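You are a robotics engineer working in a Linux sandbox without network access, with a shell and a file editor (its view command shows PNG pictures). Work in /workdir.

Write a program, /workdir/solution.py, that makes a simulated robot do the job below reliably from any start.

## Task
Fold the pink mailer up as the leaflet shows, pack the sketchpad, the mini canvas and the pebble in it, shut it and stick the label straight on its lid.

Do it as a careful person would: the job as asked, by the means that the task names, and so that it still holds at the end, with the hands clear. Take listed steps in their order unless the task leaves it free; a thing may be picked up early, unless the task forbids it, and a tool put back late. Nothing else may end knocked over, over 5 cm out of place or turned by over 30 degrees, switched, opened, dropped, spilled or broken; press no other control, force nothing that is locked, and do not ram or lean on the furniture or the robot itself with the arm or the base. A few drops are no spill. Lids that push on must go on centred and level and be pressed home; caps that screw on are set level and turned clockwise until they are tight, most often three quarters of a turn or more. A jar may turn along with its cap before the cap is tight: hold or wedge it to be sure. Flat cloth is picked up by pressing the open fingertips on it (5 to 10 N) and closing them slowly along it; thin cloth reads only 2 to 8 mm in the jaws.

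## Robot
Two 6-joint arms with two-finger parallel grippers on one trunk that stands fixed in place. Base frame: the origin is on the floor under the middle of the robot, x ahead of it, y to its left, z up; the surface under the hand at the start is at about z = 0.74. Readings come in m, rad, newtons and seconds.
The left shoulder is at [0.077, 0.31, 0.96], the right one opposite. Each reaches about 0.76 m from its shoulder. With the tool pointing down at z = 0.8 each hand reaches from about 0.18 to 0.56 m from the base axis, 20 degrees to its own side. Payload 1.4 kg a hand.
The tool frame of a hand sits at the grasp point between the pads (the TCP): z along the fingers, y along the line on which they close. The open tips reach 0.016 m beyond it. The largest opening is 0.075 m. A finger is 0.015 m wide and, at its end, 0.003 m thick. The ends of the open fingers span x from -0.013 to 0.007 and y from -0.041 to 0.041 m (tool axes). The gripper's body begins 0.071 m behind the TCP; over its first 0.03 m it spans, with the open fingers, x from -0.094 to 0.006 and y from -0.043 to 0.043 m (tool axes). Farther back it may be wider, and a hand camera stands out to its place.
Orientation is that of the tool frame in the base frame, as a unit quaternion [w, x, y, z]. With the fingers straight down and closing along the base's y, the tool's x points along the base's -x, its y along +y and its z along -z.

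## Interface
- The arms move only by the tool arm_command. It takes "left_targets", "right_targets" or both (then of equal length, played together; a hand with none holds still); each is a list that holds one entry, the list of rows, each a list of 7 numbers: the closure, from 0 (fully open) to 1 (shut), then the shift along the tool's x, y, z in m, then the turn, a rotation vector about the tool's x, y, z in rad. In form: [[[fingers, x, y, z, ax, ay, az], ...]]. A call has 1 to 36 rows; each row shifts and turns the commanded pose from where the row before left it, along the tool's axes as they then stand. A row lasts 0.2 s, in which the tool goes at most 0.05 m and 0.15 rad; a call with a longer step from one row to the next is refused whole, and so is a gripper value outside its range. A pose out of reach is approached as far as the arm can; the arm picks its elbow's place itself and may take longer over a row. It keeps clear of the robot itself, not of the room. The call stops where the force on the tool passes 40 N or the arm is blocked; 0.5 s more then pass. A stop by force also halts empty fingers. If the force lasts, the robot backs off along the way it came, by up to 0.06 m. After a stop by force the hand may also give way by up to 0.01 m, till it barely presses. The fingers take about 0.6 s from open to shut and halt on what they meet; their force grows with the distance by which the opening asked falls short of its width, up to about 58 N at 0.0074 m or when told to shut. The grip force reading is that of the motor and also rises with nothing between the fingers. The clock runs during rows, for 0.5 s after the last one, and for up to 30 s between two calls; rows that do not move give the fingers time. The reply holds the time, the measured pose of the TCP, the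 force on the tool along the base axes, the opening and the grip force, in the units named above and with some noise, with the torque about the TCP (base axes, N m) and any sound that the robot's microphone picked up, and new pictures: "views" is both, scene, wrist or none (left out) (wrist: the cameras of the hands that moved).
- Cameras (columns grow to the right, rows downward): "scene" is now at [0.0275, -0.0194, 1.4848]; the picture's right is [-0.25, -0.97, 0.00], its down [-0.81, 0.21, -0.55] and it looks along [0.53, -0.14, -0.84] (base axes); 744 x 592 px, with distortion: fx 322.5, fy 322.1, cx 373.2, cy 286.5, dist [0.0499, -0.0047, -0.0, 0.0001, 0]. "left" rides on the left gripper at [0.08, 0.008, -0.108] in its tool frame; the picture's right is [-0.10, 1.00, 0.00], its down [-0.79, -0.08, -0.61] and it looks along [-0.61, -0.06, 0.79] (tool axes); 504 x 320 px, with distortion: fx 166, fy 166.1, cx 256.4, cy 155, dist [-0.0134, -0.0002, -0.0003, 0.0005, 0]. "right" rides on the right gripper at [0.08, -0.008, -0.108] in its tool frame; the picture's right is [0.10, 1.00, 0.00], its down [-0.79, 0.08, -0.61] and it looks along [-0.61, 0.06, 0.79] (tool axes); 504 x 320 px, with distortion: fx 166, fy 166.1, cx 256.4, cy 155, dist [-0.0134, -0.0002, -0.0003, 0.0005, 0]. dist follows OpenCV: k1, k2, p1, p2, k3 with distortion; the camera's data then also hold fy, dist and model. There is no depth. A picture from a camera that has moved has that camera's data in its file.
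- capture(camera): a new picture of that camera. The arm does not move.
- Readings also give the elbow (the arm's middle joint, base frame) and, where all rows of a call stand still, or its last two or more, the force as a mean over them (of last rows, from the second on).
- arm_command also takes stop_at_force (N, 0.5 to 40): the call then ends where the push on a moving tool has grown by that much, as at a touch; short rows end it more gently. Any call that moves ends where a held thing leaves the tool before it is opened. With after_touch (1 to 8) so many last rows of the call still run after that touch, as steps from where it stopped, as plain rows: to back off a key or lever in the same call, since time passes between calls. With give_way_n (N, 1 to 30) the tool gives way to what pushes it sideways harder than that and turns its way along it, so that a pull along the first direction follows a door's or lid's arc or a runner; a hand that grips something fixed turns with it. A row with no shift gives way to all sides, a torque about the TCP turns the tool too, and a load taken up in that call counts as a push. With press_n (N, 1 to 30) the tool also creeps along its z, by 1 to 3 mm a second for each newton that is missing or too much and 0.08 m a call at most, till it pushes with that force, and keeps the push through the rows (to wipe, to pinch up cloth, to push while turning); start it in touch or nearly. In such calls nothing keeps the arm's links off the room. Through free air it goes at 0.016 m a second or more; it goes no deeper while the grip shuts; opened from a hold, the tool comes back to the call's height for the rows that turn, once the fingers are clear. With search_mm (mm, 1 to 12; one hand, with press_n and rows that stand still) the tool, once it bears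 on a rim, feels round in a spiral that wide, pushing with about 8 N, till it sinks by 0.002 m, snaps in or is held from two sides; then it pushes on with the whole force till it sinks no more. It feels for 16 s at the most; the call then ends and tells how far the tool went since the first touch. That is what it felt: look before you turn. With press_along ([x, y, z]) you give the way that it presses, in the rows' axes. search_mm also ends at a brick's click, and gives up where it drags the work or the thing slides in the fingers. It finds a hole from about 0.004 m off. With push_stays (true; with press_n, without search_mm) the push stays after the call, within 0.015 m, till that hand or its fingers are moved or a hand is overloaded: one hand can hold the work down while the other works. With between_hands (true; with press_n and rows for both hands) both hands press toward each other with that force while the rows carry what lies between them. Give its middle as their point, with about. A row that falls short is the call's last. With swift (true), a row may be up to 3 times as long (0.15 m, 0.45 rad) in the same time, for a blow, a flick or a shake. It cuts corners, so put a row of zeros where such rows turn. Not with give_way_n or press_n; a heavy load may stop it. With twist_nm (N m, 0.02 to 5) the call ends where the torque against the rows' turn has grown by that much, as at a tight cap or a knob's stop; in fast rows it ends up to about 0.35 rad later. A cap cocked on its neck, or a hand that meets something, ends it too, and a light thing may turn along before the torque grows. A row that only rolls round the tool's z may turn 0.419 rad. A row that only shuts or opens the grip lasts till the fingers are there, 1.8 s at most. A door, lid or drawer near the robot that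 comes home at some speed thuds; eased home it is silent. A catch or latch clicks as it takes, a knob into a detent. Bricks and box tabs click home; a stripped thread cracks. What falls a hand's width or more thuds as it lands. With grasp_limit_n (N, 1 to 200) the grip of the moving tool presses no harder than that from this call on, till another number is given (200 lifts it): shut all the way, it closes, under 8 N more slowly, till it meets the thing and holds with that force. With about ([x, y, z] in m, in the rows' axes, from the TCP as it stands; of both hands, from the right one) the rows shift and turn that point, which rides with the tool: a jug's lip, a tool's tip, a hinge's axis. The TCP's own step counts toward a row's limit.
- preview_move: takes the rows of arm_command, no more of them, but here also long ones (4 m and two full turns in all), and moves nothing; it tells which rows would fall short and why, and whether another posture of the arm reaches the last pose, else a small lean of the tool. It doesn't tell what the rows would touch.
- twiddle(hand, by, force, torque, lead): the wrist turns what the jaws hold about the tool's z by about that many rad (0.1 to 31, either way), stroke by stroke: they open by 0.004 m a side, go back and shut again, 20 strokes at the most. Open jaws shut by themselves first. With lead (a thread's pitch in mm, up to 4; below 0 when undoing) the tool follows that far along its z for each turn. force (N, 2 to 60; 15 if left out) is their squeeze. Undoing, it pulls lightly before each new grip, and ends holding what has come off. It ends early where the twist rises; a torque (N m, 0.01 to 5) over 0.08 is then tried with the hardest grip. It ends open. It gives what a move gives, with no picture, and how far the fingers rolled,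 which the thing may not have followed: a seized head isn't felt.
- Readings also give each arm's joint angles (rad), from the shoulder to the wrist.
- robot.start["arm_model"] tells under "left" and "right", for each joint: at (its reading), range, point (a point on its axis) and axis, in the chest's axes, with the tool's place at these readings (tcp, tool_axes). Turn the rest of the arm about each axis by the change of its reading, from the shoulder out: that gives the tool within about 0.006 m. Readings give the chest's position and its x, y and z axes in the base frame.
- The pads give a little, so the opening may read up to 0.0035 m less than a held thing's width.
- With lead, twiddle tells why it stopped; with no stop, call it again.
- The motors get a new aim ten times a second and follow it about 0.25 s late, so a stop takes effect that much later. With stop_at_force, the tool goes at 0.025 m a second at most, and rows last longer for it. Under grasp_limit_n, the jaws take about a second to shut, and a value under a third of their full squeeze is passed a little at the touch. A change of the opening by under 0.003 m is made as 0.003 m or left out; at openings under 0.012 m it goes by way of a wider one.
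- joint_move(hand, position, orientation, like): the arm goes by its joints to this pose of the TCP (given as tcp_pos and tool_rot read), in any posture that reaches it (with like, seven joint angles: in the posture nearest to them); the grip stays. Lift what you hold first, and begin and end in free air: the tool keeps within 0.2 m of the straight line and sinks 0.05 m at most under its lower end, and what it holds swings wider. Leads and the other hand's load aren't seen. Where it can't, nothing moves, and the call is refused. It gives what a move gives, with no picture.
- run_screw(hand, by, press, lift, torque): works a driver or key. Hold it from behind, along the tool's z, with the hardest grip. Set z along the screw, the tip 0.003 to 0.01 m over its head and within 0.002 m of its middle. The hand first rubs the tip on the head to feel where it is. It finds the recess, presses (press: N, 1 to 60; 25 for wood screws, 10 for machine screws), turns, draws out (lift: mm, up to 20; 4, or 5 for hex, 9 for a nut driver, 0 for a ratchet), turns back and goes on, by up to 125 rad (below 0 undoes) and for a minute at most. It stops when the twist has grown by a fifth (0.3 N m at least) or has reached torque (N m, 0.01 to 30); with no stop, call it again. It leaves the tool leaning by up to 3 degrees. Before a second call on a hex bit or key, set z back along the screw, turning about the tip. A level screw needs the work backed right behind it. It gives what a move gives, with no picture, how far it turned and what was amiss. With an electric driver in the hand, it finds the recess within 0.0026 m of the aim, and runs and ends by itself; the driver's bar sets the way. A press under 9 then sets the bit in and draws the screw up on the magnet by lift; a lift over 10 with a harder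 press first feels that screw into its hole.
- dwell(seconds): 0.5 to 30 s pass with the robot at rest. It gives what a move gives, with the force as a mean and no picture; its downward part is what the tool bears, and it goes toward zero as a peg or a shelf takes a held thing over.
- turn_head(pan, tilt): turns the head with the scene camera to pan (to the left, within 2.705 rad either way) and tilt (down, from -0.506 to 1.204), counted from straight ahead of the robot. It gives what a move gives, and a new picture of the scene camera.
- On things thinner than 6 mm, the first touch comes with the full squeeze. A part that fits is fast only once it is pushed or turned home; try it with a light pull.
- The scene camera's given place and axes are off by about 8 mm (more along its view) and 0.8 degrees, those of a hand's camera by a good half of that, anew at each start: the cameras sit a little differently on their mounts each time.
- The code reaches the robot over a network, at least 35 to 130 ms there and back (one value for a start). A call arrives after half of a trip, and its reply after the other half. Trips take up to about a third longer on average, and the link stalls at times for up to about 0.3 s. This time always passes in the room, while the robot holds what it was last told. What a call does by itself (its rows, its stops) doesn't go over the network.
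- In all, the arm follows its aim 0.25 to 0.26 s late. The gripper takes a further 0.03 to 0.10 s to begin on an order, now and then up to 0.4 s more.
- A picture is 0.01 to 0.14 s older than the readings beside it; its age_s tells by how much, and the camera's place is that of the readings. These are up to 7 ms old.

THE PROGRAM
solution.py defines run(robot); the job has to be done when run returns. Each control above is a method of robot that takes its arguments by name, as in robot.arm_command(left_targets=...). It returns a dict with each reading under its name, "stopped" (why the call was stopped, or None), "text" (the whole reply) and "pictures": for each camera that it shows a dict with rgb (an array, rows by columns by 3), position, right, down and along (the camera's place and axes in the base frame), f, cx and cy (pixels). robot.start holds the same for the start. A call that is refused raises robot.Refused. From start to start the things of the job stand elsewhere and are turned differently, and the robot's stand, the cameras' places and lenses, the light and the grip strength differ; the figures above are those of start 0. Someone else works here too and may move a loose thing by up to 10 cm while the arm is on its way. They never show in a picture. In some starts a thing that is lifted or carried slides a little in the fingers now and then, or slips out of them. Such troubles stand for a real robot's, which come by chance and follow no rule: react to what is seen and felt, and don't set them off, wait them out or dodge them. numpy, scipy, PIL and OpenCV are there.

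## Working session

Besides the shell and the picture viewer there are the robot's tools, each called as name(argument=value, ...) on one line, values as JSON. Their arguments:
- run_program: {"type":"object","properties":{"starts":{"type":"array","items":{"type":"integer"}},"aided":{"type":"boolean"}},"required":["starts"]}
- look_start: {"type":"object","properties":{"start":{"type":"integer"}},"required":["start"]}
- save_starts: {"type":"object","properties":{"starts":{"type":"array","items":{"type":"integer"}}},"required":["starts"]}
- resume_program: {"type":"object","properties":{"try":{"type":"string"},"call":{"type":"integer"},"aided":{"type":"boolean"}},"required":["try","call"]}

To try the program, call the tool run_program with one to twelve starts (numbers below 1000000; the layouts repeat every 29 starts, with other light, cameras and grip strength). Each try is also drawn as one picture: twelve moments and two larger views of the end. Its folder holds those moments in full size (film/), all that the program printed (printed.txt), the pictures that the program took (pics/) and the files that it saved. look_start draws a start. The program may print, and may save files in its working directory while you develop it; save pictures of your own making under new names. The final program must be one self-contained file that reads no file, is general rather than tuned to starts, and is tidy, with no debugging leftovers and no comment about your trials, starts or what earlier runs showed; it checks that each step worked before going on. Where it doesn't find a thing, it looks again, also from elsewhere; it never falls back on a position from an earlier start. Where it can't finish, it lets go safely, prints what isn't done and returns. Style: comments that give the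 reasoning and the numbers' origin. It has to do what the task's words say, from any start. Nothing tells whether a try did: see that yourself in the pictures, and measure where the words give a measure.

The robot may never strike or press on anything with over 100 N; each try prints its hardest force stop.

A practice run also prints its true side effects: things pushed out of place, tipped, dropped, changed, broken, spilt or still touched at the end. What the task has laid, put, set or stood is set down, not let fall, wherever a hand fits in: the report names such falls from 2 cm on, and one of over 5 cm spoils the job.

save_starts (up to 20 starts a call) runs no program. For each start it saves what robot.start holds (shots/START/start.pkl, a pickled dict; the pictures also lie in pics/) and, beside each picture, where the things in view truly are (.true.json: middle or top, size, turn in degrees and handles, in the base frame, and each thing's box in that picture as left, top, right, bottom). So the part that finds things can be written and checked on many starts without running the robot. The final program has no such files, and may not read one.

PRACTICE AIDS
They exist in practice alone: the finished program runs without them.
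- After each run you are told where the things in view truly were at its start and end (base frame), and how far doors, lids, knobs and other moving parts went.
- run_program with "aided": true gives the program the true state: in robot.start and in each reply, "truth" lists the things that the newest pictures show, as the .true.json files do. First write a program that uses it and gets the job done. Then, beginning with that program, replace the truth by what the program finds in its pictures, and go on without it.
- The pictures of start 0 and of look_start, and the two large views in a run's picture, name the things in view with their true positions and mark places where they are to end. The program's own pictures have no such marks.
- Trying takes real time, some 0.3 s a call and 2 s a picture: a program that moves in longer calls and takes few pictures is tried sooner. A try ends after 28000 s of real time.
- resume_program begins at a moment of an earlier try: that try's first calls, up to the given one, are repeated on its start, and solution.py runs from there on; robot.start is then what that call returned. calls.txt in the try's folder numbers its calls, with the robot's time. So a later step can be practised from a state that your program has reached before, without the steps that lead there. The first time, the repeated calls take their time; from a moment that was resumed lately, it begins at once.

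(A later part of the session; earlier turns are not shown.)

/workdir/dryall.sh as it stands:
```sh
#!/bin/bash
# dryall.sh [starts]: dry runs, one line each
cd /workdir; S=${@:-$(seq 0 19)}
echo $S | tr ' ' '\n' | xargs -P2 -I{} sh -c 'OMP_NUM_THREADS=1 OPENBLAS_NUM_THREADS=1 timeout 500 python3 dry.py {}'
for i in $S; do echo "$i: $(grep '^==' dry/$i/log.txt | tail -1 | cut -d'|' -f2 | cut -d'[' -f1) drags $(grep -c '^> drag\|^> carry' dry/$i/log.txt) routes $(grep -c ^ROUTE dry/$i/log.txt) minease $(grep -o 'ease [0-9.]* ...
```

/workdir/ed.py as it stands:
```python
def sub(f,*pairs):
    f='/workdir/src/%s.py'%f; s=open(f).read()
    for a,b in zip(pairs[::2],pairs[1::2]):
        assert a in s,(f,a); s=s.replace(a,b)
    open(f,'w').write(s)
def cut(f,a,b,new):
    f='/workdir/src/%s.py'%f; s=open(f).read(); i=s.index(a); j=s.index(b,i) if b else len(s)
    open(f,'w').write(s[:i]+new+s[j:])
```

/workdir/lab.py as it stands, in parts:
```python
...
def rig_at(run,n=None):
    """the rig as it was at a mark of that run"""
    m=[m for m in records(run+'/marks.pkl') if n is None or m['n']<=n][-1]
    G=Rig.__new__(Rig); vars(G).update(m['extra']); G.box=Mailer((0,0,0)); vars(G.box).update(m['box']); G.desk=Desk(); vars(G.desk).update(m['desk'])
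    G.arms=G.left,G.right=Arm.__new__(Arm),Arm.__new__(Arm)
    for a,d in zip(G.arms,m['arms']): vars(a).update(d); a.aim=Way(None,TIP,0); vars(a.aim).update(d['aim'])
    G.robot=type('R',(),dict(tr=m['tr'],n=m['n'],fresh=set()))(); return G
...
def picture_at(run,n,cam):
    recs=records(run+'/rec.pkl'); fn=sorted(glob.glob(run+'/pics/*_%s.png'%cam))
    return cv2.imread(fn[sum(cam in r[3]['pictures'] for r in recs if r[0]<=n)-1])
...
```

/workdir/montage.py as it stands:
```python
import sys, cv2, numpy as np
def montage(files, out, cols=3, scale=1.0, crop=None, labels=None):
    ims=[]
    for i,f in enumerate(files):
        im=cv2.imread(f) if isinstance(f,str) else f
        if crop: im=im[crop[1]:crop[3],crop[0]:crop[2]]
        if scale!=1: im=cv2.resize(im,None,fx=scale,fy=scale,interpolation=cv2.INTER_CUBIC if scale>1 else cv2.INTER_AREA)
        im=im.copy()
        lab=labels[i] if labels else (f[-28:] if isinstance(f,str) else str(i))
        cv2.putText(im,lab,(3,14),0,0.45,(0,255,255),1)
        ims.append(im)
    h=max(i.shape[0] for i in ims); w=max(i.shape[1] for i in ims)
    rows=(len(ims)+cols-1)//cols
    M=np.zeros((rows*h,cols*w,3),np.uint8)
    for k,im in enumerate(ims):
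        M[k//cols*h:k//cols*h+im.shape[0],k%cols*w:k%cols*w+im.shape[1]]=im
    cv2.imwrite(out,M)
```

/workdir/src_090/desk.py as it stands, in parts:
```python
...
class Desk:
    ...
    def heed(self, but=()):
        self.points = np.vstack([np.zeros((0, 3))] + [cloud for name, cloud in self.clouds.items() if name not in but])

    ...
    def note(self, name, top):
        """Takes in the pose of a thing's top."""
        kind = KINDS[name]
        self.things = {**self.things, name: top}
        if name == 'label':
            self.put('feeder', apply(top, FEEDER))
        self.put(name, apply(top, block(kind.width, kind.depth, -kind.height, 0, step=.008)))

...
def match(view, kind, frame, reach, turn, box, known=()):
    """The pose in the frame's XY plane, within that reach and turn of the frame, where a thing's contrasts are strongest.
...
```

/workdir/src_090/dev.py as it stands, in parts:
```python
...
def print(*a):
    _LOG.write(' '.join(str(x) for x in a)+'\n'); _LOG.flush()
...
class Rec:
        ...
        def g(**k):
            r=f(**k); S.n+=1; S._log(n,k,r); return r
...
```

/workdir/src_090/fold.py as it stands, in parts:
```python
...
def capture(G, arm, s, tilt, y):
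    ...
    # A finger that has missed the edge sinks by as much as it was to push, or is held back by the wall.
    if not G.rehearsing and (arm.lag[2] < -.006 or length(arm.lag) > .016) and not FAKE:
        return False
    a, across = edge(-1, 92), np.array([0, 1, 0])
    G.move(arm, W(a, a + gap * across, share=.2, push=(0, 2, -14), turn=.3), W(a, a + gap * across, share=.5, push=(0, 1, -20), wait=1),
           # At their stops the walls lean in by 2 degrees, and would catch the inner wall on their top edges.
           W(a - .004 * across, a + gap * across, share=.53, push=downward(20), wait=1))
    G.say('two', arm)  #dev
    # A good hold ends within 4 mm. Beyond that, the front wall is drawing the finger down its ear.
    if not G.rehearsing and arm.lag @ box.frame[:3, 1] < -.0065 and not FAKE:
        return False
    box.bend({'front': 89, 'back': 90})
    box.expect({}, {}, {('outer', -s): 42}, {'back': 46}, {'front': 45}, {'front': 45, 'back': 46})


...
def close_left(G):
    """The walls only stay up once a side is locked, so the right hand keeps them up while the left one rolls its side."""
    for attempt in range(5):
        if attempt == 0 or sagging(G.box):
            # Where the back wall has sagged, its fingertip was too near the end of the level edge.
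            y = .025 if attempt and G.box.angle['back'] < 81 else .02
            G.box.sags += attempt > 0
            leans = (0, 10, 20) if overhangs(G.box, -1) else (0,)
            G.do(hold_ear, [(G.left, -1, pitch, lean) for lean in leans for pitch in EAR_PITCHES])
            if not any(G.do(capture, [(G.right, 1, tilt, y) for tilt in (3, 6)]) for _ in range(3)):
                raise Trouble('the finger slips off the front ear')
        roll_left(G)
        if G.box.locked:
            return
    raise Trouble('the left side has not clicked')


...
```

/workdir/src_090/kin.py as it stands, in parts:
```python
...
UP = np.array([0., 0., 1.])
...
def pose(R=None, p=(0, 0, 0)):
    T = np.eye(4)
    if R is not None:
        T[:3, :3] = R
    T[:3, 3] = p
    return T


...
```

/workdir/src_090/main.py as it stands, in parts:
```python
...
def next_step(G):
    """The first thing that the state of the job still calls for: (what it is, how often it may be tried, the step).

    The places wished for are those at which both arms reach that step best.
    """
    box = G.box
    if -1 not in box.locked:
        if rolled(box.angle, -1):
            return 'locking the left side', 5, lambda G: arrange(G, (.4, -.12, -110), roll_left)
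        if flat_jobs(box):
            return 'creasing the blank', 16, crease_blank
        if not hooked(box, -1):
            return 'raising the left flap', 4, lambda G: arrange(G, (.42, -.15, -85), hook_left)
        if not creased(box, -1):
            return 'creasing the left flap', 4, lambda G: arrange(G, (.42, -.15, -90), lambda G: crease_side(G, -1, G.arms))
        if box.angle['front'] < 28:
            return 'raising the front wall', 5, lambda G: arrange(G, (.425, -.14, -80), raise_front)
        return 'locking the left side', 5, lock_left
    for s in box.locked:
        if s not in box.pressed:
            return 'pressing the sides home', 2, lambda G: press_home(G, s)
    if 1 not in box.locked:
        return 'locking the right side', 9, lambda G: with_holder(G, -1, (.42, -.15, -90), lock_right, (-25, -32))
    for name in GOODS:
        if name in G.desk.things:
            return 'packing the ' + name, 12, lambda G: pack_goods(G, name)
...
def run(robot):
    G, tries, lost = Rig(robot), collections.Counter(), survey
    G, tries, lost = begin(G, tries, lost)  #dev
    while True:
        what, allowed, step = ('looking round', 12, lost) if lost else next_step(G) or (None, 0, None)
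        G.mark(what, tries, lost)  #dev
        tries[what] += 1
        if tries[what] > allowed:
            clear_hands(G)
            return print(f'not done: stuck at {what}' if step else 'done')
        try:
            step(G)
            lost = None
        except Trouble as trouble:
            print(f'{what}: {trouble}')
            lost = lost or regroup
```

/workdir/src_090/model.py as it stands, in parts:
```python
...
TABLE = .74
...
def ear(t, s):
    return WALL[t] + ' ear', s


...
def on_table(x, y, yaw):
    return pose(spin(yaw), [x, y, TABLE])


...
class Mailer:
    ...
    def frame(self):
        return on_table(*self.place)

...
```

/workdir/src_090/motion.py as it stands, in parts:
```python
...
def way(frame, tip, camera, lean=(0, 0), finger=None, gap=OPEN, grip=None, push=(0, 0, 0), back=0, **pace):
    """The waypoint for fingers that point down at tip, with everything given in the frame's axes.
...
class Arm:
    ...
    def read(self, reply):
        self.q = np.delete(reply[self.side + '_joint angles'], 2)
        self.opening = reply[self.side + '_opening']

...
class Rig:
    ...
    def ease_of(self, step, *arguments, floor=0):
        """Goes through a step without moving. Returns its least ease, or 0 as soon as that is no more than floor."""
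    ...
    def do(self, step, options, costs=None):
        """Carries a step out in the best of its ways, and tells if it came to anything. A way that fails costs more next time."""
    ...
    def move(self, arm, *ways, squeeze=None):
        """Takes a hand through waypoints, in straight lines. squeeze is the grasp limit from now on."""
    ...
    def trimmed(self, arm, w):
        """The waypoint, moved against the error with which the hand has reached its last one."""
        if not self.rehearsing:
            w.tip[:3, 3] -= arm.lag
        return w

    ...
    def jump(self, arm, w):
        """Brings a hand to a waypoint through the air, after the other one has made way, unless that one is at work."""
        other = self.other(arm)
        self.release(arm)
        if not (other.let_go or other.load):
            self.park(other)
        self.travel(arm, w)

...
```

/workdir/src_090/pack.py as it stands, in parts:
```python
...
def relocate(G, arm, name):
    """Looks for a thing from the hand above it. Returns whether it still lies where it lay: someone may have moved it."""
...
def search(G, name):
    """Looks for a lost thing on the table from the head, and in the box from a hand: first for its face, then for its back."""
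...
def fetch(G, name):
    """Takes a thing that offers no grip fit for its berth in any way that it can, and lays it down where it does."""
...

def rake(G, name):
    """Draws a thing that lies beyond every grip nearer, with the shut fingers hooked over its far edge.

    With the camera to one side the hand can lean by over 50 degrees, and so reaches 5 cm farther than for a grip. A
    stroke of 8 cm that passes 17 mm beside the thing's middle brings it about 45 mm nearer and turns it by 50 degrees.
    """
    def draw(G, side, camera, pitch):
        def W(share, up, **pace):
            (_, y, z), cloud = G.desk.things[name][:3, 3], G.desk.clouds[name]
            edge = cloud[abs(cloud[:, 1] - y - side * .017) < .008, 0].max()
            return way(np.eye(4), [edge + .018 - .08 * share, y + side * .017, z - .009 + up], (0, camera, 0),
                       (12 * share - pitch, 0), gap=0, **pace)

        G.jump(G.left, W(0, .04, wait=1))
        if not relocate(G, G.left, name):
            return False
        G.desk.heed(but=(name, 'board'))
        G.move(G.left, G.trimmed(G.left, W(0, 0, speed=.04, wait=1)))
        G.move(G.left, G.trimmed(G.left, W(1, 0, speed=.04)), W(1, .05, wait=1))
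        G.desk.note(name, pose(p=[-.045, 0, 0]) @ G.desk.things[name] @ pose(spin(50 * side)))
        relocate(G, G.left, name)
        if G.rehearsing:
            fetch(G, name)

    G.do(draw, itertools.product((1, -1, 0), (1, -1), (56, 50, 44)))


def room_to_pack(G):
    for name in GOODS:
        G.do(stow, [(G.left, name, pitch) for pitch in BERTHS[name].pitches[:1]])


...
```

```bash
cd /workdir && sed -n '222,245p;281,304p;413,436p' runs/091_start115/log.txt | cut -c1-165
```

```text
> hold_ear L -1 -33 0 
 .194 l [-94 -17 95] e [-0 -2 -1] [-0 0 0] F [1 -1 0] g32.0/0 
look195 l  208/50 [400 -107 -139] d[-0 -2 -1] h[1 0 1]0.2 front=43 back=89 lid=3 Lbe=85 Lo=26
 .197 l [-90 22 39] e [0 -2 1] [-0 0 -0] F [-0 -0 1] g1.9/55 
 .199 l [-91 17 36] e [-0 -3 1] [-1 -0 0] F [0 2 13] g1.9/54 
> capture R 1 6 0.02 ease 0.76 the other arm 
 .201 r [92 -20 131] e [-1 -1 3] [0 0 0] F [-1 -0 0] g32.8/0 
 .203 r [93 -100 96] e [2 -1 0] [-0 -0 0] F [0 0 1] g70.6/0 
look204 r  212/31 [403 -109 -139] d[3 -2 -0] h[-0 1 -0]0.1 front=41 back=89 Lo=25 Rfe=85 Rbe=86
 .206 r [93 -101 65] e [1 -1 1] [-0 -0 0] F [0 0 0] g70.6/0 
 .208 r [93 -36 61] e [2 -1 0] [0 -0 1] F [1 -1 8] g70.7/0 
 .210 r [95 -10 61] e [3 -9 -1] [-3 -1 -0] F [0 1 18] g75.0/0 
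> capture R 1 3 0.02 ease 0.38 the other arm 
 .212 r [100 -6 143] e [0 -3 1] [-0 0 0] F [0 0 -1] g75.0/0 
 .214 r [94 -101 95] e [1 -1 0] [0 -0 0] F [-0 1 -0] g71.0/0 
look215 r  209/34 [403 -107 -138] d[-0 2 0] h[0 0 0]0.0 front=46 back=89 Lo=25 Rfe=85 Rbe=86
 .217 r [94 -96 68] e [1 -1 0] [-0 -0 0] F [-1 1 0] g71.0/0 
 .219 r [94 -35 61] e [3 -0 0] [0 -1 0] F [1 -2 8] g71.0/0 
 .221 r [94 -3 60] e [3 -2 -2] [-2 -1 0] F [1 3 20] g74.2/0 
> roll_side L -1 -31 36 36 ease 0.20 the other arm 
 .223 l [-93 -29 111] e [0 -1 -0] [-0 0 -0] F [0 2 -0] g31.7/0 
 .225 l [-174 -15 89] e [-2 -0 4] [0 0 -0] F [-0 -0 -1] g39.7/0 
look226 l  233/86 [400 -110 -139] d[-3 -3 -0] h[-0 0 -1]0.2 front=87 back=77 lid=1 Lo=25 Lt=47 Li=14 Rfe=85
locking the left side: no room to hold ear: the other arm
> hold_ear L -1 -33 0 
 .262 l [-89 -15 97] e [2 -0 1] [-0 -1 -0] F [-1 -2 1] g32.0/0 
look263 l  203/52 [401 -132 -135] d[0 -1 -1] h[0 -0 0]0.1 front=50 back=91 lid=-1 Lbe=88 Lo=26
 .265 l [-90 23 38] e [1 1 1] [0 -0 -0] F [-0 -2 -0] g1.9/55 
 .267 l [-88 18 35] e [2 -2 1] [-0 -0 0] F [-1 2 12] g1.9/55 
> capture R 1 3 0.02 ease 0.47 the other arm 
 .269 r [93 -20 129] e [-0 -1 1] [0 -0 -0] F [-1 0 -0] g31.8/0 
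 .271 r [94 -93 100] e [2 -3 -1] [-0 -0 0] F [1 0 1] g70.7/0 
look272 r  211/32 [402 -134 -133] d[1 -2 2] h[-0 0 -0]0.1 front=48 back=92 Lo=25 Rfe=85 Rbe=87
 .274 r [93 -95 69] e [1 -2 -0] [-0 -0 0] F [0 -0 -0] g70.7/0 
 .276 r [93 -36 61] e [2 -1 0] [0 -1 0] F [2 -2 9] g70.9/0 
 .278 r [93 -9 60] e [2 -8 -1] [-2 -0 0] F [-0 2 19] g74.6/0 
> capture R 1 3 0.02 ease 0.50 the other arm 
 .280 r [95 -6 143] e [-0 -3 2] [-0 -0 0] F [-0 0 -0] g74.6/0 
 .282 r [92 -94 101] e [0 -1 2] [0 -0 -0] F [-1 0 1] g70.6/0 
look283 r  216/31 [402 -135 -133] d[1 -0 -0] h[0 0 0]0.0 front=50 back=91 Lo=26 Rfe=85 Rbe=88
 .285 r [94 -94 70] e [1 -3 -0] [0 -0 0] F [-1 -0 0] g70.6/0 
 .287 r [92 -35 61] e [1 -0 -0] [1 -0 0] F [2 -2 9] g70.6/0 
 .289 r [91 -5 60] e [-0 -4 -1] [-2 0 0] F [-0 3 20] g74.7/0 
> roll_side L -1 -25 44 44 ease 0.27 the other arm 
 .291 l [-94 -27 110] e [-2 1 -1] [0 0 0] F [-0 1 -0] g31.8/0 
 .293 l [-172 -15 86] e [0 0 1] [-0 -0 0] F [0 -0 1] g39.8/0 
look294 l  233/39 [416 -138 -121] d[14 -3 12] h[0 -1 -1]0.3 front=41 back=44 lid=-1 Lo=26 Lt=46 Li=14 Rfe=85
locking the left side: the walls have fallen back
> hold_ear L -1 -33 0 
 .421 l [-89 -17 96] e [2 -2 0] [-0 -0 -0] F [-0 -1 0] g32.0/0 
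look422 l  209/50 [414 -99 -130] d[0 -4 -1] h[0 0 -0]0.1 front=51 back=90 lid=-3 Lbe=88 Lo=27
 .424 l [-90 22 37] e [1 -1 -1] [-0 0 -0] F [0 -1 0] g2.1/55 
 .426 l [-89 15 32] e [2 -5 -2] [-1 -1 0] F [0 2 12] g2.2/55 
> capture R 1 3 0.02 ease 0.67 the other arm 
 .428 r [94 -21 130] e [1 -2 2] [0 -0 -0] F [-1 0 -1] g31.7/0 
 .430 r [100 -91 101] e [2 -2 -0] [0 -0 0] F [1 -1 -1] g70.6/0 
look431 r  211/35 [415 -102 -128] d[1 -3 2] h[0 0 1]0.3 front=49 back=93 Lo=26 Rfe=70 Rbe=86
 .433 r [99 -94 71] e [2 -2 1] [-0 -0 0] F [-0 1 0] g70.6/0 
 .435 r [98 -37 61] e [5 -2 -0] [0 -1 0] F [2 -2 9] g70.7/0 
 .437 r [100 -32 54] e [7 -30 -8] [-8 -1 -0] F [-0 -3 12] g75.0/0 
> capture R 1 6 0.02 ease 0.76 the other arm 
 .439 r [99 -7 144] e [1 -4 2] [-0 0 0] F [-1 -0 -0] g75.0/0 
 .441 r [100 -94 102] e [2 -2 2] [0 -0 -0] F [-1 1 -0] g71.0/0 
look442 r  243/26 [416 -103 -128] d[1 -1 0] h[0 0 -0]0.2 front=51 back=92 Lo=26 Rfe=78 Rbe=85
 .444 r [96 -92 72] e [2 -3 1] [0 0 0] F [-1 -0 -0] g71.0/0 
 .446 r [96 -34 60] e [4 1 -1] [1 -1 0] F [2 -3 8] g71.0/0 
 .448 r [95 -4 60] e [3 -3 -2] [-1 -0 0] F [0 3 20] g74.4/0 
> roll_side L -1 -25 36 16 ease 0.76 the other arm 
 .450 l [-93 -29 108] e [-1 -1 -3] [-0 0 0] F [0 2 0] g32.2/0 
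 .452 l [-172 -16 85] e [-0 -1 -0] [-0 0 -0] F [1 -0 1] g40.2/0 
look453 l  270/59 [433 -108 -118] d[17 -5 10] h[1 -0 0]0.4 front=43 back=45 lid=-2 Lo=25 Lt=47 Li=12 Rfe=78
locking the left side: the walls have fallen back
```

```bash
cd /workdir && grep -n "locking the left side:" runs/091_start107/log.txt | cut -c1-80; awk '/^> hold_ear/{p=1} /^locking the left side:/{print; p=0} p' runs/091_start107/log.txt | cut -c1-160 | head -75
```

```text
238:locking the left side: the mailer is not as it was thought to be
289:locking the left side: the walls have fallen back
332:locking the left side: the walls have fallen back
> hold_ear L -1 -38 0 
 .174 l [-93 -20 94] e [-1 -0 1] [-0 0 0] F [0 -1 0] g32.3/0 
look175 l  200/62 [415 -155 -134] d[4 0 -3] h[1 0 1]0.3 front=45 back=88 lid=2 Lbe=88 Lo=25
 .177 l [-89 25 41] e [2 0 2] [-0 -0 -0] F [-0 -1 0] g2.1/50 
 .179 l [-90 21 37] e [1 1 3] [-0 0 -0] F [1 3 12] g2.1/50 
> capture R 1 3 0.02 ease 0.59 the other arm 
 .181 r [93 -23 130] e [1 -3 2] [0 1 0] F [0 -0 -1] g32.5/0 
 .183 r [94 -102 96] e [3 -5 -1] [-0 -0 0] F [1 0 0] g71.4/0 
look184 r  222/35 [412 -155 -133] d[-3 -1 1] h[0 -0 0]0.5 front=43 back=89 Lo=25 Rfe=87 Rbe=87
 .186 r [96 -103 65] e [4 -4 -1] [-0 -1 0] F [1 1 0] g71.4/0 
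 .188 r [93 -35 62] e [2 -1 1] [0 -0 0] F [0 -1 11] g71.4/0 
 .190 r [94 -31 57] e [3 -30 -5] [-7 0 -1] F [-1 -4 14] g75.0/1 
> capture R 1 6 0.02 ease 0.71 the other arm 
 .192 r [96 -7 144] e [1 -4 3] [-0 0 -0] F [1 -0 -0] g75.0/0 
 .194 r [93 -103 97] e [2 -5 1] [0 -0 -0] F [-1 0 0] g71.0/0 
look195 r  232/31 [415 -158 -131] d[4 -3 2] h[-0 0 -1]0.1 front=48 back=89 Lo=26 Rfe=81 Rbe=87
 .197 r [97 -97 69] e [3 -5 -1] [-0 -0 -0] F [-1 -0 0] g71.0/0 
 .199 r [92 -35 61] e [-0 -0 0] [1 0 -0] F [2 -1 11] g71.0/0 
 .201 r [91 1 61] e [-1 2 -0] [0 1 0] F [0 3 21] g73.9/0 
> roll_side L -1 -31 44 44 ease 0.84 the other arm 
 .203 l [-90 -34 107] e [1 0 1] [-0 -0 0] F [1 1 -0] g31.9/0 
 .205 l [-171 -14 89] e [1 1 4] [0 -0 0] F [0 0 0] g39.9/0 
look206 l  231/49 [413 -157 -129] d[-2 0 1] h[-1 -0 -1]0.3 front=93 back=84 lid=1 Lo=26 Lt=46 Li=13 Rfe=81
 .208 r [90 1 62] e [-1 4 -0] [1 1 0] F [1 5 21] g74.3/0 
 .210 l [-153 -14 52] e [-0 1 2] [0 0 0] F [1 -2 2] g0.0/38 
 .212 l [-64 -20 16] e [-3 -5 -3] [-1 1 0] F [0 1 4] g34.0/1 
 .214 l [-62 -18 17] e [-1 -3 0] [-1 0 0] F [-0 -2 -0] g34.0/1 
 .216 l [-91 -16 17] e [-1 -1 4] [-0 -0 0] F [0 -1 1] g8.6/37 
 .218 l [-90 -18 15] e [-0 -3 2] [-1 0 -0] F [1 -0 16] g8.6/37 
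 .220 l [-90 -19 14] e [-0 -4 4] [-1 0 -0] F [-0 -1 18] g8.6/36 
 .222 l [-89 -16 19] e [1 -1 5] [-0 -0 -0] F [1 -1 0] g21.6/0 
 .224 l [-83 -20 76] e [7 -5 -7] [-1 -1 -1] F [1 1 -2] g21.8/1 
 .226 l [-86 -21 70] e [-0 -6 -8] [-2 2 -1] F [1 -2 0] g11.5/40 
 .228 l [-90 -29 65] e [-5 -14 -25] [-4 2 1] F [3 4 -3] g10.7/36 
 .230 l [-98 -13 124] e [0 2 5] [1 0 -0] F [0 0 -0] g39.9/0 
look231 l BAD 117/123 [413 -157 -129] d[2 -1 -1] h[0 0 0]0.1 Lo=26 Lt=46 Li=13
> roll_side L -1 -31 44 44 ease 0.73 the other arm 
 .233 l [-172 -15 88] e [0 0 3] [0 -0 0] F [1 -3 -0] g39.9/0 
look234 l BAD 100/79 [413 -157 -129] d[-7 -6 3] h[0 1 1]0.2 front=93 back=84 lid=1 Lo=26 Lt=46 Li=13 Rfe=81
locking the left side: the mailer is not as it was thought to be
> hold_ear L -1 -43 20 ease 0.83 the other arm 
 .270 l [-46 -44 107] e [-0 -2 0] [-0 -0 0] F [-0 -1 0] g31.5/0 
look271 l  274/68 [395 -127 -142] d[3 -3 -2] h[0 0 -0]0.1 front=53 back=90 lid=-0 Lbe=89 Lo=47
 .273 l [-90 25 41] e [0 2 4] [0 0 0] F [1 0 -0] g2.1/50 
 .275 l [-91 21 36] e [-1 1 2] [0 -0 0] F [0 4 9] g2.1/50 
> capture R 1 6 0.02 
 .277 r [96 -24 128] e [1 -4 0] [-0 0 -0] F [-0 -0 -0] g31.7/0 
 .279 r [96 -90 101] e [2 -3 -1] [0 -0 -0] F [0 0 0] g70.8/0 
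look280 r  214/48 [395 -126 -141] d[-1 0 1] h[0 0 1]0.1 front=53 back=90 Lo=28 Rfe=82 Rbe=82
 .282 r [97 -91 70] e [4 -4 -1] [-0 -1 -0] F [-0 -1 1] g70.8/0 
 .284 r [95 -35 62] e [3 0 1] [1 -0 0] F [1 -1 8] g70.8/0 
 .286 r [96 -4 62] e [4 -3 0] [-1 -1 -0] F [1 4 23] g74.8/0 
> roll_side L -1 -31 36 36 ease 0.21 out of reach 
 .288 l [-91 -38 103] e [0 2 2] [0 -0 -0] F [0 1 -0] g31.7/0 
 .290 l [-173 -14 89] e [-1 1 4] [0 0 -0] F [2 -2 -0] g39.7/0 
look291 l  220/18 [414 -122 -128] d[19 4 14] h[0 -1 0]0.3 front=41 back=44 lid=1 Lo=31 Lt=54 Li=58 Rfe=81
locking the left side: the walls have fallen back
> hold_ear L -1 -38 20 
 .320 l [-45 -37 113] e [1 -1 0] [-0 0 -0] F [-0 -2 -0] g31.5/0 
look321 l  233/58 [427 -125 -132] d[-0 -2 -3] h[-0 0 -1]0.3 front=46 back=91 lid=-0 Lbe=89 Lo=32
 .323 l [-90 24 40] e [1 2 2] [0 0 -0] F [0 -2 2] g2.1/50 
 .325 l [-90 20 36] e [0 0 1] [0 -0 0] F [-0 4 12] g2.1/50 
> capture R 1 6 0.02 
 .327 r [93 -22 129] e [-1 -3 1] [-0 0 -0] F [-1 -1 -1] g31.7/0 
 .329 r [99 -99 95] e [3 -4 -3] [-0 -1 -0] F [1 -1 -1] g70.8/0 
look330 r  214/26 [428 -127 -131] d[0 -2 1] h[0 0 1]0.3 front=45 back=90 Lo=27 Rfe=75 Rbe=86
 .332 r [98 -101 65] e [2 -5 -2] [-0 -0 -0] F [-1 -0 0] g70.8/0 
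 .334 r [95 -35 61] e [3 0 -0] [1 -0 0] F [2 -1 9] g70.8/0 
 .336 r [95 -4 61] e [2 -3 -1] [-1 -0 -0] F [-0 3 23] g74.8/0 
> roll_side L -1 -31 36 16 ease 0.87 the other arm 
 .338 l [-93 -34 106] e [-2 0 -1] [0 0 0] F [0 1 -0] g31.7/0 
 .340 l [-172 -16 85] e [-0 -1 0] [-0 0 0] F [1 -1 -0] g39.9/0 
look341 l  234/17 [443 -123 -119] d[16 4 13] h[1 -0 0]0.5 front=41 back=43 lid=1 Lo=31 Lt=52 Li=54 Rfe=74
locking the left side: the walls have fallen back
> hold_ear L -1 -43 10 ease 0.89 the other arm 
```

```bash
cd /workdir && cat > t42.py <<'E'
import glob,re,collections
rows=[]
for f in sorted(glob.glob('runs/0[89]*/log.txt')):
    L=open(f).read().splitlines()
    for i,l in enumerate(L):
        m=re.match(r'> capture R 1 (\d) ([\d.]+)',l)
        if not m: continue
        blk=[]
        for j in range(i+1,len(L)):
            if L[j][:1] in '>=' or L[j].startswith('lock'): break
            blk.append(L[j])
        lk=[k for k,b in enumerate(blk) if b.startswith('look')]
        if not lk: continue
        mv=[re.search(r'r \[(.*?)\] e \[(.*?)\] \[(.*?)\]',b) for b in blk[lk[-1]+1:]]
        mv=[[list(map(int,g.split())) for g in x.groups()] for x in mv if x]
        look=dict(re.findall(r'(\w+)=(-?\d+)',blk[lk[-1]]))
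        out='?'
        if L[j].startswith('> capture') or 'slips off' in L[j]: out='redo'
        elif L[j].startswith('> roll_side'):
            n=next((x for x in L[j:j+8] if x.startswith('look')),''); a=dict(re.findall(r'(\w+)=(-?\d+)',n))
            if 'back' in a: out=(int(a['front']),int(a['back']))
        if len(mv)>=3: rows.append((f[5:-8],float(m[2]),mv[0],mv[1],mv[2],look,out))
print(len(rows))
def cls(o): return o if isinstance(o,str) else 'fell' if o[1]<68 else 'sag' if min(o)<81 else 'ok'
for y in (.02,.025):
    T=collections.defaultdict(collections.Counter)
    for r in rows:
        if r[1]==y: T[max(-10,r[4][1][1])][cls(r[6])]+=1
    print(y); [print('  ey',k,dict(T[k]), 'back',[r[6][1] for r in rows if r[1]==y and r[4][1][1]==k and not isinstance(r[6],str)]) for k in sorted(T)]
T=collections.defaultdict(list)
for r in rows:
    if r[1]==.02: T[r[2][1][1]].append(r[4][1][1])
print('landing ey -> final ey'); [print(k,sorted(T[k])) for k in sorted(T)]
T=collections.defaultdict(list)
for r in rows:
    if r[1]==.02: T[r[3][1][0]].append(r[4][1][1])
print('ex at one -> final ey'); [print(k,sorted(T[k])) for k in sorted(T)]
E
python3 t42.py
```

```text
56
0.02
  ey -10 {'redo': 3} back []
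  ey -9 {'redo': 3} back []
  ey -8 {'redo': 1} back []
  ey -7 {'redo': 3} back []
  ey -5 {'ok': 2} back [87, 86]
  ey -4 {'ok': 2, 'fell': 1} back [84, 87, 44]
  ey -3 {'ok': 4, 'fell': 3} back [87, 87, 88, 44, 43, 45, 88]
  ey -2 {'ok': 3, 'sag': 1} back [86, 86, 77, 88]
  ey -1 {'ok': 6, 'sag': 1} back [86, 87, 85, 84, 88, 86, 79]
  ey 0 {'ok': 6, '?': 2} back [84, 85, 84, 85, 86, 86]
  ey 1 {'ok': 2} back [86, 86]
  ey 2 {'ok': 5} back [83, 84, 87, 86, 83]
  ey 3 {'ok': 2} back [85, 82]
  ey 4 {'ok': 3} back [85, 84, 81]
  ey 6 {'ok': 1} back [81]
  ey 14 {'fell': 1} back [46]
0.025
  ey -3 {'ok': 1} back [88]
landing ey -> final ey
-5 [-3, 2]
-4 [-30, -3]
-3 [-4, -3, -2, -1, 0, 0, 2, 2, 3, 6]
-2 [-30, -29, -9, -8, -4, -4, -2, 0, 0, 0, 4, 14]
-1 [-9, -9, -7, -5, -3, -2, -1, -1, 0, 0, 1, 3, 4]
0 [-7, -3, -3, -2, -1, -1, -1, 1, 4]
1 [-7, -3, -1, 2, 2]
2 [-5, 0]
ex at one -> final ey
-4 [4]
-2 [-2, 0, 1, 3, 4, 14]
-1 [-9, -7, -4, -1, -1, -1, 0, 0, 0, 1, 2, 2, 4]
0 [-29, -9, -5, -4, -3, -1, -1, -1, 0, 0, 0, 0, 2, 2]
1 [-7, -7, -5, -4, -3, -3, -2, -2, -1, 3, 6]
2 [-30, -9, -8, -3]
3 [-3, -3, -2]
4 [-3, 2]
5 [-30]
```

```bash
cd /workdir && sed -n '/== packing/,$p' runs/091_start137/log.txt | cut -c1-150 | awk '/pebble/||p{p=1;print}' | head -60
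```

```text
find 309 pebble 0.56 [627 316 758] 0 
 .310 l [-391 152 36] e [-1 -2 1] [-0 -0 0] F [1 -0 1] g74.9/0 stops so far: 1
 .311 l [-391 154 8] e [-2 -2 -2] [-0 0 0] F [1 -3 3] g74.9/0 stops so far: 1
 .312 l [-393 156 8] e [-4 -0 -1] [-0 1 1] F [-1 -2 1] g0.7/0 stops so far: 1
packing the sketchpad: the pebble is not in the jaws
== looking round | call 312 t 709 real 1355 [428 -53 -97]
 .313 l [-401 114 27] e [5 -10 -18] [-3 -1 -0] F [-2 2 -0] g20.9/0 stops so far: 1
 .314 l [-414 82 67] e [0 -1 3] [0 -0 -1] F [0 1 -1] g40.7/0 stops so far: 1
 .315 l [-518 -266 231] e [-2 -4 1] [-0 -1 -0] F [-1 0 0] g40.7/0 stops so far: 1
look317 s  268/11 [433 -56 -96] d[3 -1 1] h[-0 0 0]0.0 
> overview R 0.383 -0.176 -20 
 .318 r [125 -38 191] e [0 -2 1] [0 -0 -0] F [0 -1 0] g74.9/0 stops so far: 1
look319 r  256/19 [433 -55 -96] d[-0 2 -0] h[-1 -1 -0]0.1 
look320 r  257/16 [433 -54 -96] d[0 0 0] h[-0 -0 0]0.1 
== packing the sketchpad | call 320 t 723 real 1375 [433 -54 -96]
> bring 240 39 ease 0.93 other things 
 .321 r [454 -157 232] e [-1 -4 2] [-0 0 -0] F [-0 0 -0] g74.9/0 stops so far: 1
 .322 l [-389 154 77] e [1 2 4] [1 0 0] F [0 -3 -0] g74.9/0 stops so far: 1
find 323 pebble 0.80 [573 243 758] 0 
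== packing the sketchpad | call 323 t 735 real 1391 [433 -54 -96]
> bring 260 20 ease -0.18 other things SLACK
 .324 l [-312 105 73] e [-0 -0 2] [0 0 -0] F [-1 0 -0] g74.9/0 stops so far: 1
find 325 pebble 0.14 [638 211 758] 0 
 .326 l [-519 -263 230] e [-1 -0 0] [0 1 0] F [-1 1 0] g74.9/0 stops so far: 1
find 327 pebble 0.21 [732 301 758] 0 
find 328 pebble 0.13 [732 297 758] 0 
find 329 pebble 0.10 [298 237 752] -0 
> overview L 0.403 -0.0244 20 
 .330 l [-25 -31 192] e [1 2 2] [0 -0 -0] F [-1 -1 -0] g74.9/0 stops so far: 1
look331 l  237/23 [432 -55 -96] d[-1 -1 0] h[-1 0 0]0.1 
find 332 pebble -0.13 [411 -121 755] -96 
find 332 pebble 0.56 [299 195 752] 0 
== packing the sketchpad | call 332 t 758 real 1423 [432 -55 -96]
> pack L pebble 160 25 
 .333 l [-236 -158 67] e [-0 0 2] [0 -0 0] F [0 -1 -1] g74.9/0 stops so far: 1
find 334 pebble 0.36 [286 262 752] 0 
== packing the sketchpad | call 334 t 764 real 1433 [432 -55 -96]
> pack L pebble 0 25 
 .335 l [-298 -184 66] e [-0 -1 0] [0 0 -0] F [1 2 -0] g74.9/0 stops so far: 1
find 336 pebble 0.14 [325 210 752] -0 
 .337 l [-520 -260 234] e [-0 1 4] [1 0 -0] F [0 -1 -1] g74.9/0 stops so far: 1
find 338 pebble 0.12 [284 200 752] -0 
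find 339 pebble 0.07 [299 239 752] -0 
find 340 pebble 0.11 [298 237 752] -0 
> overview L 0.402 -0.0249 20 
 .341 l [-27 -32 192] e [-0 1 2] [0 -0 -0] F [-0 -2 -0] g74.9/0 stops so far: 1
look342 l  232/31 [432 -55 -96] d[0 -0 0] h[0 0 -0]0.1 
find 343 pebble -0.08 [410 -116 755] -96 
find 343 pebble 0.53 [298 106 752] -0 
== packing the sketchpad | call 343 t 789 real 1471 [432 -55 -96]
> pack L pebble 180 25 
 .344 l [-147 -149 66] e [0 -1 0] [-0 -0 0] F [1 2 -2] g74.9/0 stops so far: 1
find 345 pebble 0.14 [243 189 752] -0 
 .346 l [-520 -259 233] e [0 1 3] [0 0 0] F [-1 0 -0] g74.9/0 stops so far: 1
find 347 pebble 0.13 [298 37 752] -0 
find 348 pebble 0.09 [299 240 752] -0 
find 349 pebble 0.07 [297 237 752] 0 
> overview L 0.402 -0.0251 20 
 .350 l [-25 -30 192] e [2 3 2] [0 -0 -0] F [-0 -2 -1] g74.9/0 stops so far: 1
look351 l  240/30 [432 -55 -96] d[-0 -0 -0] h[0 0 0]0.0 
```

```bash
cd /workdir && sed -n '/^> draw/,/^== folding/p' runs/091_start108/log.txt | cut -c1-150 | head -32
```

```text
> draw 1 -1 56 ease 0.60 the table's edge 
 .333 l [-347 370 56] e [1 -1 3] [-0 -0 -0] F [0 -2 0] g0.0/42 stops so far: 2
find 334 sketchpad 1.42 [730 290 762] 12 
 .335 l [-351 375 18] e [2 1 8] [0 0 -0] F [1 -1 1] g0.0/41 stops so far: 2
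 .336 l [-352 291 60] e [2 -1 -3] [-0 -0 0] F [-1 0 -1] g0.0/42 stops so far: 2
find 337 sketchpad 1.35 [654 287 762] 15 
== packing the sketchpad | call 337 t 734 real 1434 [408 -54 -89]
> draw 0 -1 44 ease 0.13 the table's edge 
 .338 l [-331 301 55] e [3 -0 2] [0 -0 -0] F [0 -3 1] g0.0/41 stops so far: 2
find 339 sketchpad 1.38 [654 286 762] 15 
 .340 l [-336 301 14] e [0 -0 3] [-0 0 -0] F [-0 -1 0] g0.0/41 stops so far: 2
 .341 l [-337 221 61] e [-2 -0 -2] [-0 0 0] F [0 -0 0] g0.0/42 stops so far: 2
find 342 sketchpad 0.74 [580 288 762] 17 
== packing the sketchpad | call 342 t 745 real 1452 [408 -54 -89]
> bring 180 44 ease 0.03 the table's edge 
 .344 l [-336 182 81] e [1 1 8] [0 0 -0] F [1 -3 2] g75.0/0 stops so far: 2
find 345 sketchpad 1.16 [580 298 762] 17 
 .346 l [-346 178 42] e [1 -2 7] [-0 -1 1] F [0 -0 0] g75.0/0 stops so far: 2
 .347 l [-348 183 9] e [-0 1 7] [0 0 -0] F [-1 0 5] g75.0/0 stops so far: 2
 .348 l [-347 183 9] e [0 1 6] [0 -0 -0] F [-1 1 6] g52.3/10 stops so far: 2
 .349 l [-345 179 117] e [2 -1 -6] [-1 0 -0] F [-1 1 -1] g52.3/9 stops so far: 2
> lay_down 44 0.43 0.36 -120 ease 0.81 the table 
 .350 l [-413 28 79] e [0 -4 -2] [-1 0 0] F [0 -0 0] g52.3/10 stops so far: 2
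 .351 l [-411 32 38] e [3 -4 -2] [-1 -0 0] F [-0 1 1] g52.3/10 stops so far: 2
 .352 l [-411 29 3] e [2 -3 -1] [-1 -0 -0] F [-1 -1 3] g52.3/9 stops so far: 2
 .353 l [-409 27 3] e [5 -5 -1] [-1 -1 -0] F [1 -3 7] g60.9/0 stops so far: 2
 .354 l [-413 33 120] e [1 1 3] [0 0 0] F [0 0 -0] g61.1/0 stops so far: 2
== packing the sketchpad | call 354 t 777 real 1501 [408 -54 -89]
> pack L sketchpad 0 30 
 .355 l [-412 32 68] e [1 0 2] [-0 0 -0] F [-1 -0 0] g75.0/0 stops so far: 2
find 356 sketchpad 1.27 [429 356 756] -121 
 .357 l [-407 30 28] e [3 -2 0] [-0 -0 -0] F [-1 -0 -0] g75.0/0 stops so far: 2
```

```bash
cd /workdir && sed -n '/== packing/,$p' runs/091_start137/log.txt | grep -B6 -m1 "find 309" | cut -c1-150; ls runs/091_start137/pics | grep -E "^(30[0-9]|32[0-7])_.*png"; grep "find.*pebble" runs/091_start137/log.txt | head -4;  grep "find.*pebble" runs/091_start108/log.txt; python3 - <<'E'
from PIL import Image
import glob
fs=sorted(f for f in glob.glob('/workdir/runs/091_start137/pics/*_left.png') if f.split('/')[-1][:3] in('309','323','325'))
im=Image.new('RGB',(504*len(fs),320))
for k,f in enumerate(fs): im.paste(Image.open(f),(504*k,0))
im.save('/workdir/m1.png'); print(fs)
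E
```

```text
 .305 l [32 18 7] e [-1 -2 0] [-0 0 -0] F [-2 -1 2] g49.7/10 stops so far: 1
 .306 l [33 19 8] e [-0 -1 1] [0 0 -0] F [2 0 1] g58.7/0 stops so far: 1
 .307 l [32 20 119] e [-1 -0 -1] [-0 -0 0] F [-0 -0 -1] g58.7/0 stops so far: 1
== packing the sketchpad | call 307 t 688 real 1321 [428 -53 -97]
> bring 240 44 ease 0.69 out of reach 
 .308 l [-387 165 73] e [-1 -2 0] [0 -0 0] F [-0 -1 1] g74.9/0 stops so far: 1
find 309 pebble 0.56 [627 316 758] 0 
322_left.png
find 12 pebble 0.92 [640 310 758] 0 
find 309 pebble 0.56 [627 316 758] 0 
find 323 pebble 0.80 [573 243 758] 0 
find 325 pebble 0.14 [638 211 758] 0 
find 12 pebble 0.83 [638 306 758] -0 
find 309 pebble 0.82 [635 311 758] -0 
find 320 pebble 1.15 [425 356 752] -120 Traceback (most recent call last):
    fh = fp.fileno()
         ^^^^^^^^^
AttributeError: '_idat' object has no attribute 'fileno'

During handling of the above exception, another exception occurred:

Traceback (most recent call last):
  File "<stdin>", line 6, in <module>
ValueError: cannot write empty image
```

View /workdir/m1.png

```bash
cd /workdir && ls runs/091_start137/pics | grep -E "png" | tail -22 | tr '\n' ' '; grep -n "def picture_at" -A8 lab.py; grep -n "def records" -A10 lab.py
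```

```text
388_left.png 389_left.png 391_left.png 393_scene.png 394_scene.png 395_scene.png 397_left.png 398_left.png 400_left.png 402_left.png 404_scene.png 405_scene.png 406_scene.png 408_left.png 409_left.png 411_left.png 413_left.png 415_scene.png 416_scene.png 417_scene.png 419_left.png 420_left.png 85:def picture_at(run,n,cam):
86-    recs=records(run+'/rec.pkl'); fn=sorted(glob.glob(run+'/pics/*_%s.png'%cam))
87-    return cv2.imread(fn[sum(cam in r[3]['pictures'] for r in recs if r[0]<=n)-1])
88-def blame(G,work,place,clear=False,below=.5,slack=.35):
89-    """rehearses the options that would be chosen and lists the worst ease per step and reason (with the balls' indices for the arms)"""
90-    import traceback
91-    if clear: G.desk.clouds={}; G.desk.put('x',[(2,2,2)])
92-    for a in G.arms: a.let_go=a.hold=None
93-    out={}; need,weigh,choose=Rig.need,Rig.weigh,Rig.choose; cur=[None,0,None]
8:def records(path):
9-    f=open(path,'rb'); o=[]
10-    while True:
11-        try: o.append(pickle.load(f))
12-        except EOFError: return o
13-def pic(fn):
14-    c=json.load(open(fn.replace('.png','.json'))); c['rgb']=cv2.imread(fn)[...,::-1].copy(); return c
15-def truth(i):
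16-    return {x['name']:x for c in ['scene','left','right'] for x in json.load(open(f'/workdir/shots/{i}/pics/000_{c}.true.json'))['things']}
17-def rig_at(run,n=None):
18-    """the rig as it was at a mark of that run"""
```

```bash
cd /workdir && cat > t43.py <<'E'
from lab import *
r='/workdir/runs/091_start137'
cv2.imwrite('m1.png',np.vstack([np.hstack([picture_at(r,n,'left') for n in (309,323)]),np.hstack([picture_at(r,325,'left'),cv2.resize(picture_at(r,327,'scene')[100:420,120:624],(504,320))])]))
G=rig_at('/workdir/runs/091_start108',332); top=G.desk.things['sketchpad']
for y in (.288,.25,.2):
  out=[]
  for x in (.66,.64,.625,.61,.595,.58):
    G.desk.note('sketchpad',on_table(x,y,14)@pose(p=(top[2,3]-TABLE)*UP)); out.append('%.3f:%.2f'%(x,G.ease_of(fetch,'sketchpad')))
  print(y,out)
E
python3 t43.py
```

```text
0.288 ['0.660:0.00', '0.640:0.39', '0.625:0.62', '0.610:0.25', '0.595:0.00', '0.580:0.05']
0.25 ['0.660:0.00', '0.640:0.32', '0.625:0.00', '0.610:0.00', '0.595:0.00', '0.580:0.00']
0.2 ['0.660:0.00', '0.640:0.00', '0.625:0.00', '0.610:0.00', '0.595:0.00', '0.580:0.00']
```

View /workdir/m1.png

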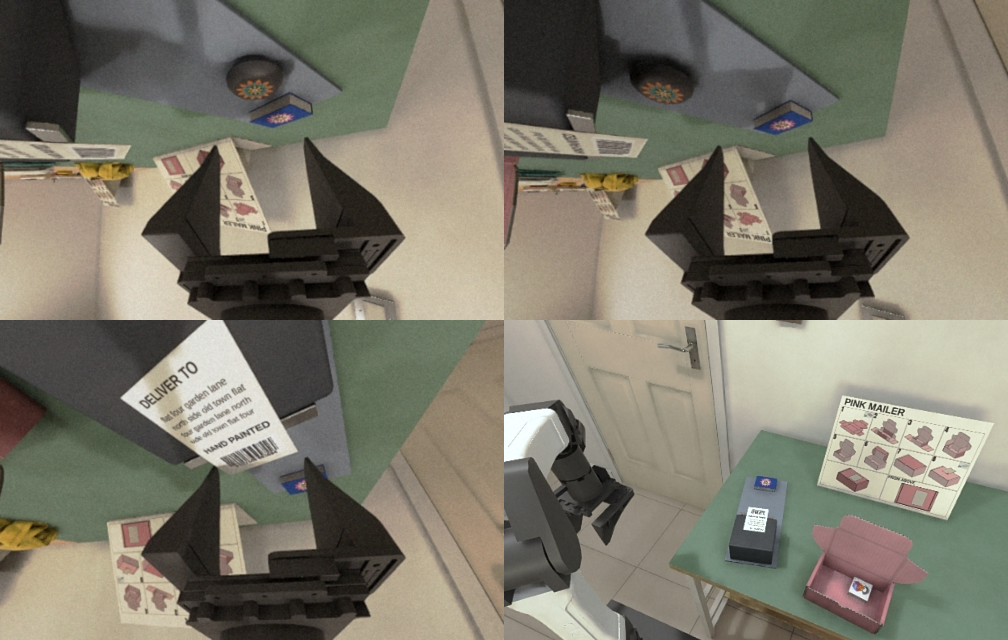

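```bash
cd /workdir && cat > e.py <<'E'
from ed import *
cut('pack','def rake(G, name):','def room_to_pack(G):','''def rake(G, name):
    """Drags a thing that lies beyond every grip nearer, with the shut fingers laid over its far edge.

    With the camera to one side the hand can lean by over 50 degrees, and so reaches 5 cm farther than for a grip.
    """
    def draw(G, stroke, camera, pitch):
        def W(drawn, up, **pace):
            (_, y, z), cloud = G.desk.things[name][:3, 3], G.desk.clouds[name]
            edge = cloud[abs(cloud[:, 1] - y) < .008, 0].max()
            # The hand rights itself as it comes nearer, which keeps its body above what stands in front.
            return way(np.eye(4), [edge + .018 - drawn, y, z - .009 + up], (0, camera, 0), (150 * drawn - pitch, 0), gap=0, **pace)

        G.jump(G.left, W(0, .04, wait=1))
        if not relocate(G, G.left, name):
            return False
        G.desk.heed(but=(name, 'board'))
        G.move(G.left, G.trimmed(G.left, W(0, 0, speed=.04, wait=1)))
        G.move(G.left, G.trimmed(G.left, W(stroke, 0, speed=.04)), W(stroke, .05, wait=1))
        G.desk.note(name, pose(p=[.005 - stroke, 0, 0]) @ G.desk.things[name])
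        relocate(G, G.left, name)
        if G.rehearsing:
            fetch(G, name)

    G.do(draw, itertools.product(np.arange(.03, .13, .02), (-1, 1), (56, 50, 44)))


''')
sub('fold','''    # A good hold ends within 4 mm. Beyond that, the front wall is drawing the finger down its ear.
    if not G.rehearsing and arm.lag @ box.frame[:3, 1] < -.0065 and not FAKE:''','''    # A hand that ends over 4 mm towards the front has its second tip on the very end of the back ear's level edge.
    if not G.rehearsing and not -.0045 < arm.lag @ box.frame[:3, 1] < .009 and not FAKE:''',
"y = .025 if attempt and G.box.angle['back'] < 81 else .02\n","y = .025 if attempt and G.box.angle['back'] < 81 else .022\n",
"for tilt in (3, 6)]) for _ in range(3)):","for tilt in (3, 6)]) for _ in range(4)):")
sub('main',"return 'locking the left side', 5, lambda","return 'locking the left side', 10, lambda","return 'locking the left side', 5, lock_left","return 'locking the left side', 10, lock_left",
"('looking round', 12, lost)","('looking round', 24, lost)")
E
python3 e.py && ./mk.py say=0 && cat > t41.py <<'E'
from lab import *
import time
G=rig_at('/workdir/runs/091_start108',332); t=time.time()
print('rake %.2f'%G.ease_of(rake,'sketchpad'),G.why,round(time.time()-t,1))
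G=rig_at('/workdir/runs/091_start108',337); t=time.time()
print('rake %.2f'%G.ease_of(rake,'sketchpad'),G.why,round(time.time()-t,1))
E
python3 t41.py; (./dryall.sh 21 28 > dry.out 2>&1 &) ; grep -n "packing\|^packed\|letting\|fallen" runs/091_start110/log.txt | cut -c1-130 | tail -22
```

```text
built 3057
rake 0.35 the table's edge 0.9
rake 0.44 the table's edge 1.4
326:== packing the sketchpad | call 325 t 723 real 1528 [434 -172 -106]
366:packing the sketchpad: the mini canvas is not in the jaws
376:== packing the sketchpad | call 363 t 810 real 1639 [394 -143 -134]
400:== packing the sketchpad | call 381 t 863 real 1728 [390 -144 -134]
423:== packing the sketchpad | call 398 t 916 real 1804 [391 -145 -134]
446:== packing the sketchpad | call 415 t 960 real 1873 [390 -145 -134]
463:packing the sketchpad: stopped in row 4 (left hand): the held thing left the tool; the commanded pose is now the measured one
472:== packing the sketchpad | call 435 t 1013 real 1968 [389 -147 -134]
496:== packing the sketchpad | call 453 t 1067 real 2060 [390 -144 -134]
519:== packing the sketchpad | call 470 t 1116 real 2144 [391 -145 -134]
536:packing the sketchpad: stopped in row 4 (left hand): the held thing left the tool; the commanded pose is now the measured one
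542:  letting go: the thing has slipped from the jaws
550:== packing the sketchpad | call 495 t 1165 real 2204 [386 -148 -134]
575:== packing the mini canvas | call 515 t 1212 real 2283 [386 -149 -135]
588:== packing the mini canvas | call 523 t 1226 real 2307 [390 -145 -134]
611:== packing the mini canvas | call 540 t 1266 real 2376 [390 -144 -134]
635:== packing the pebble | call 561 t 1306 real 2448 [393 -144 -133]
```

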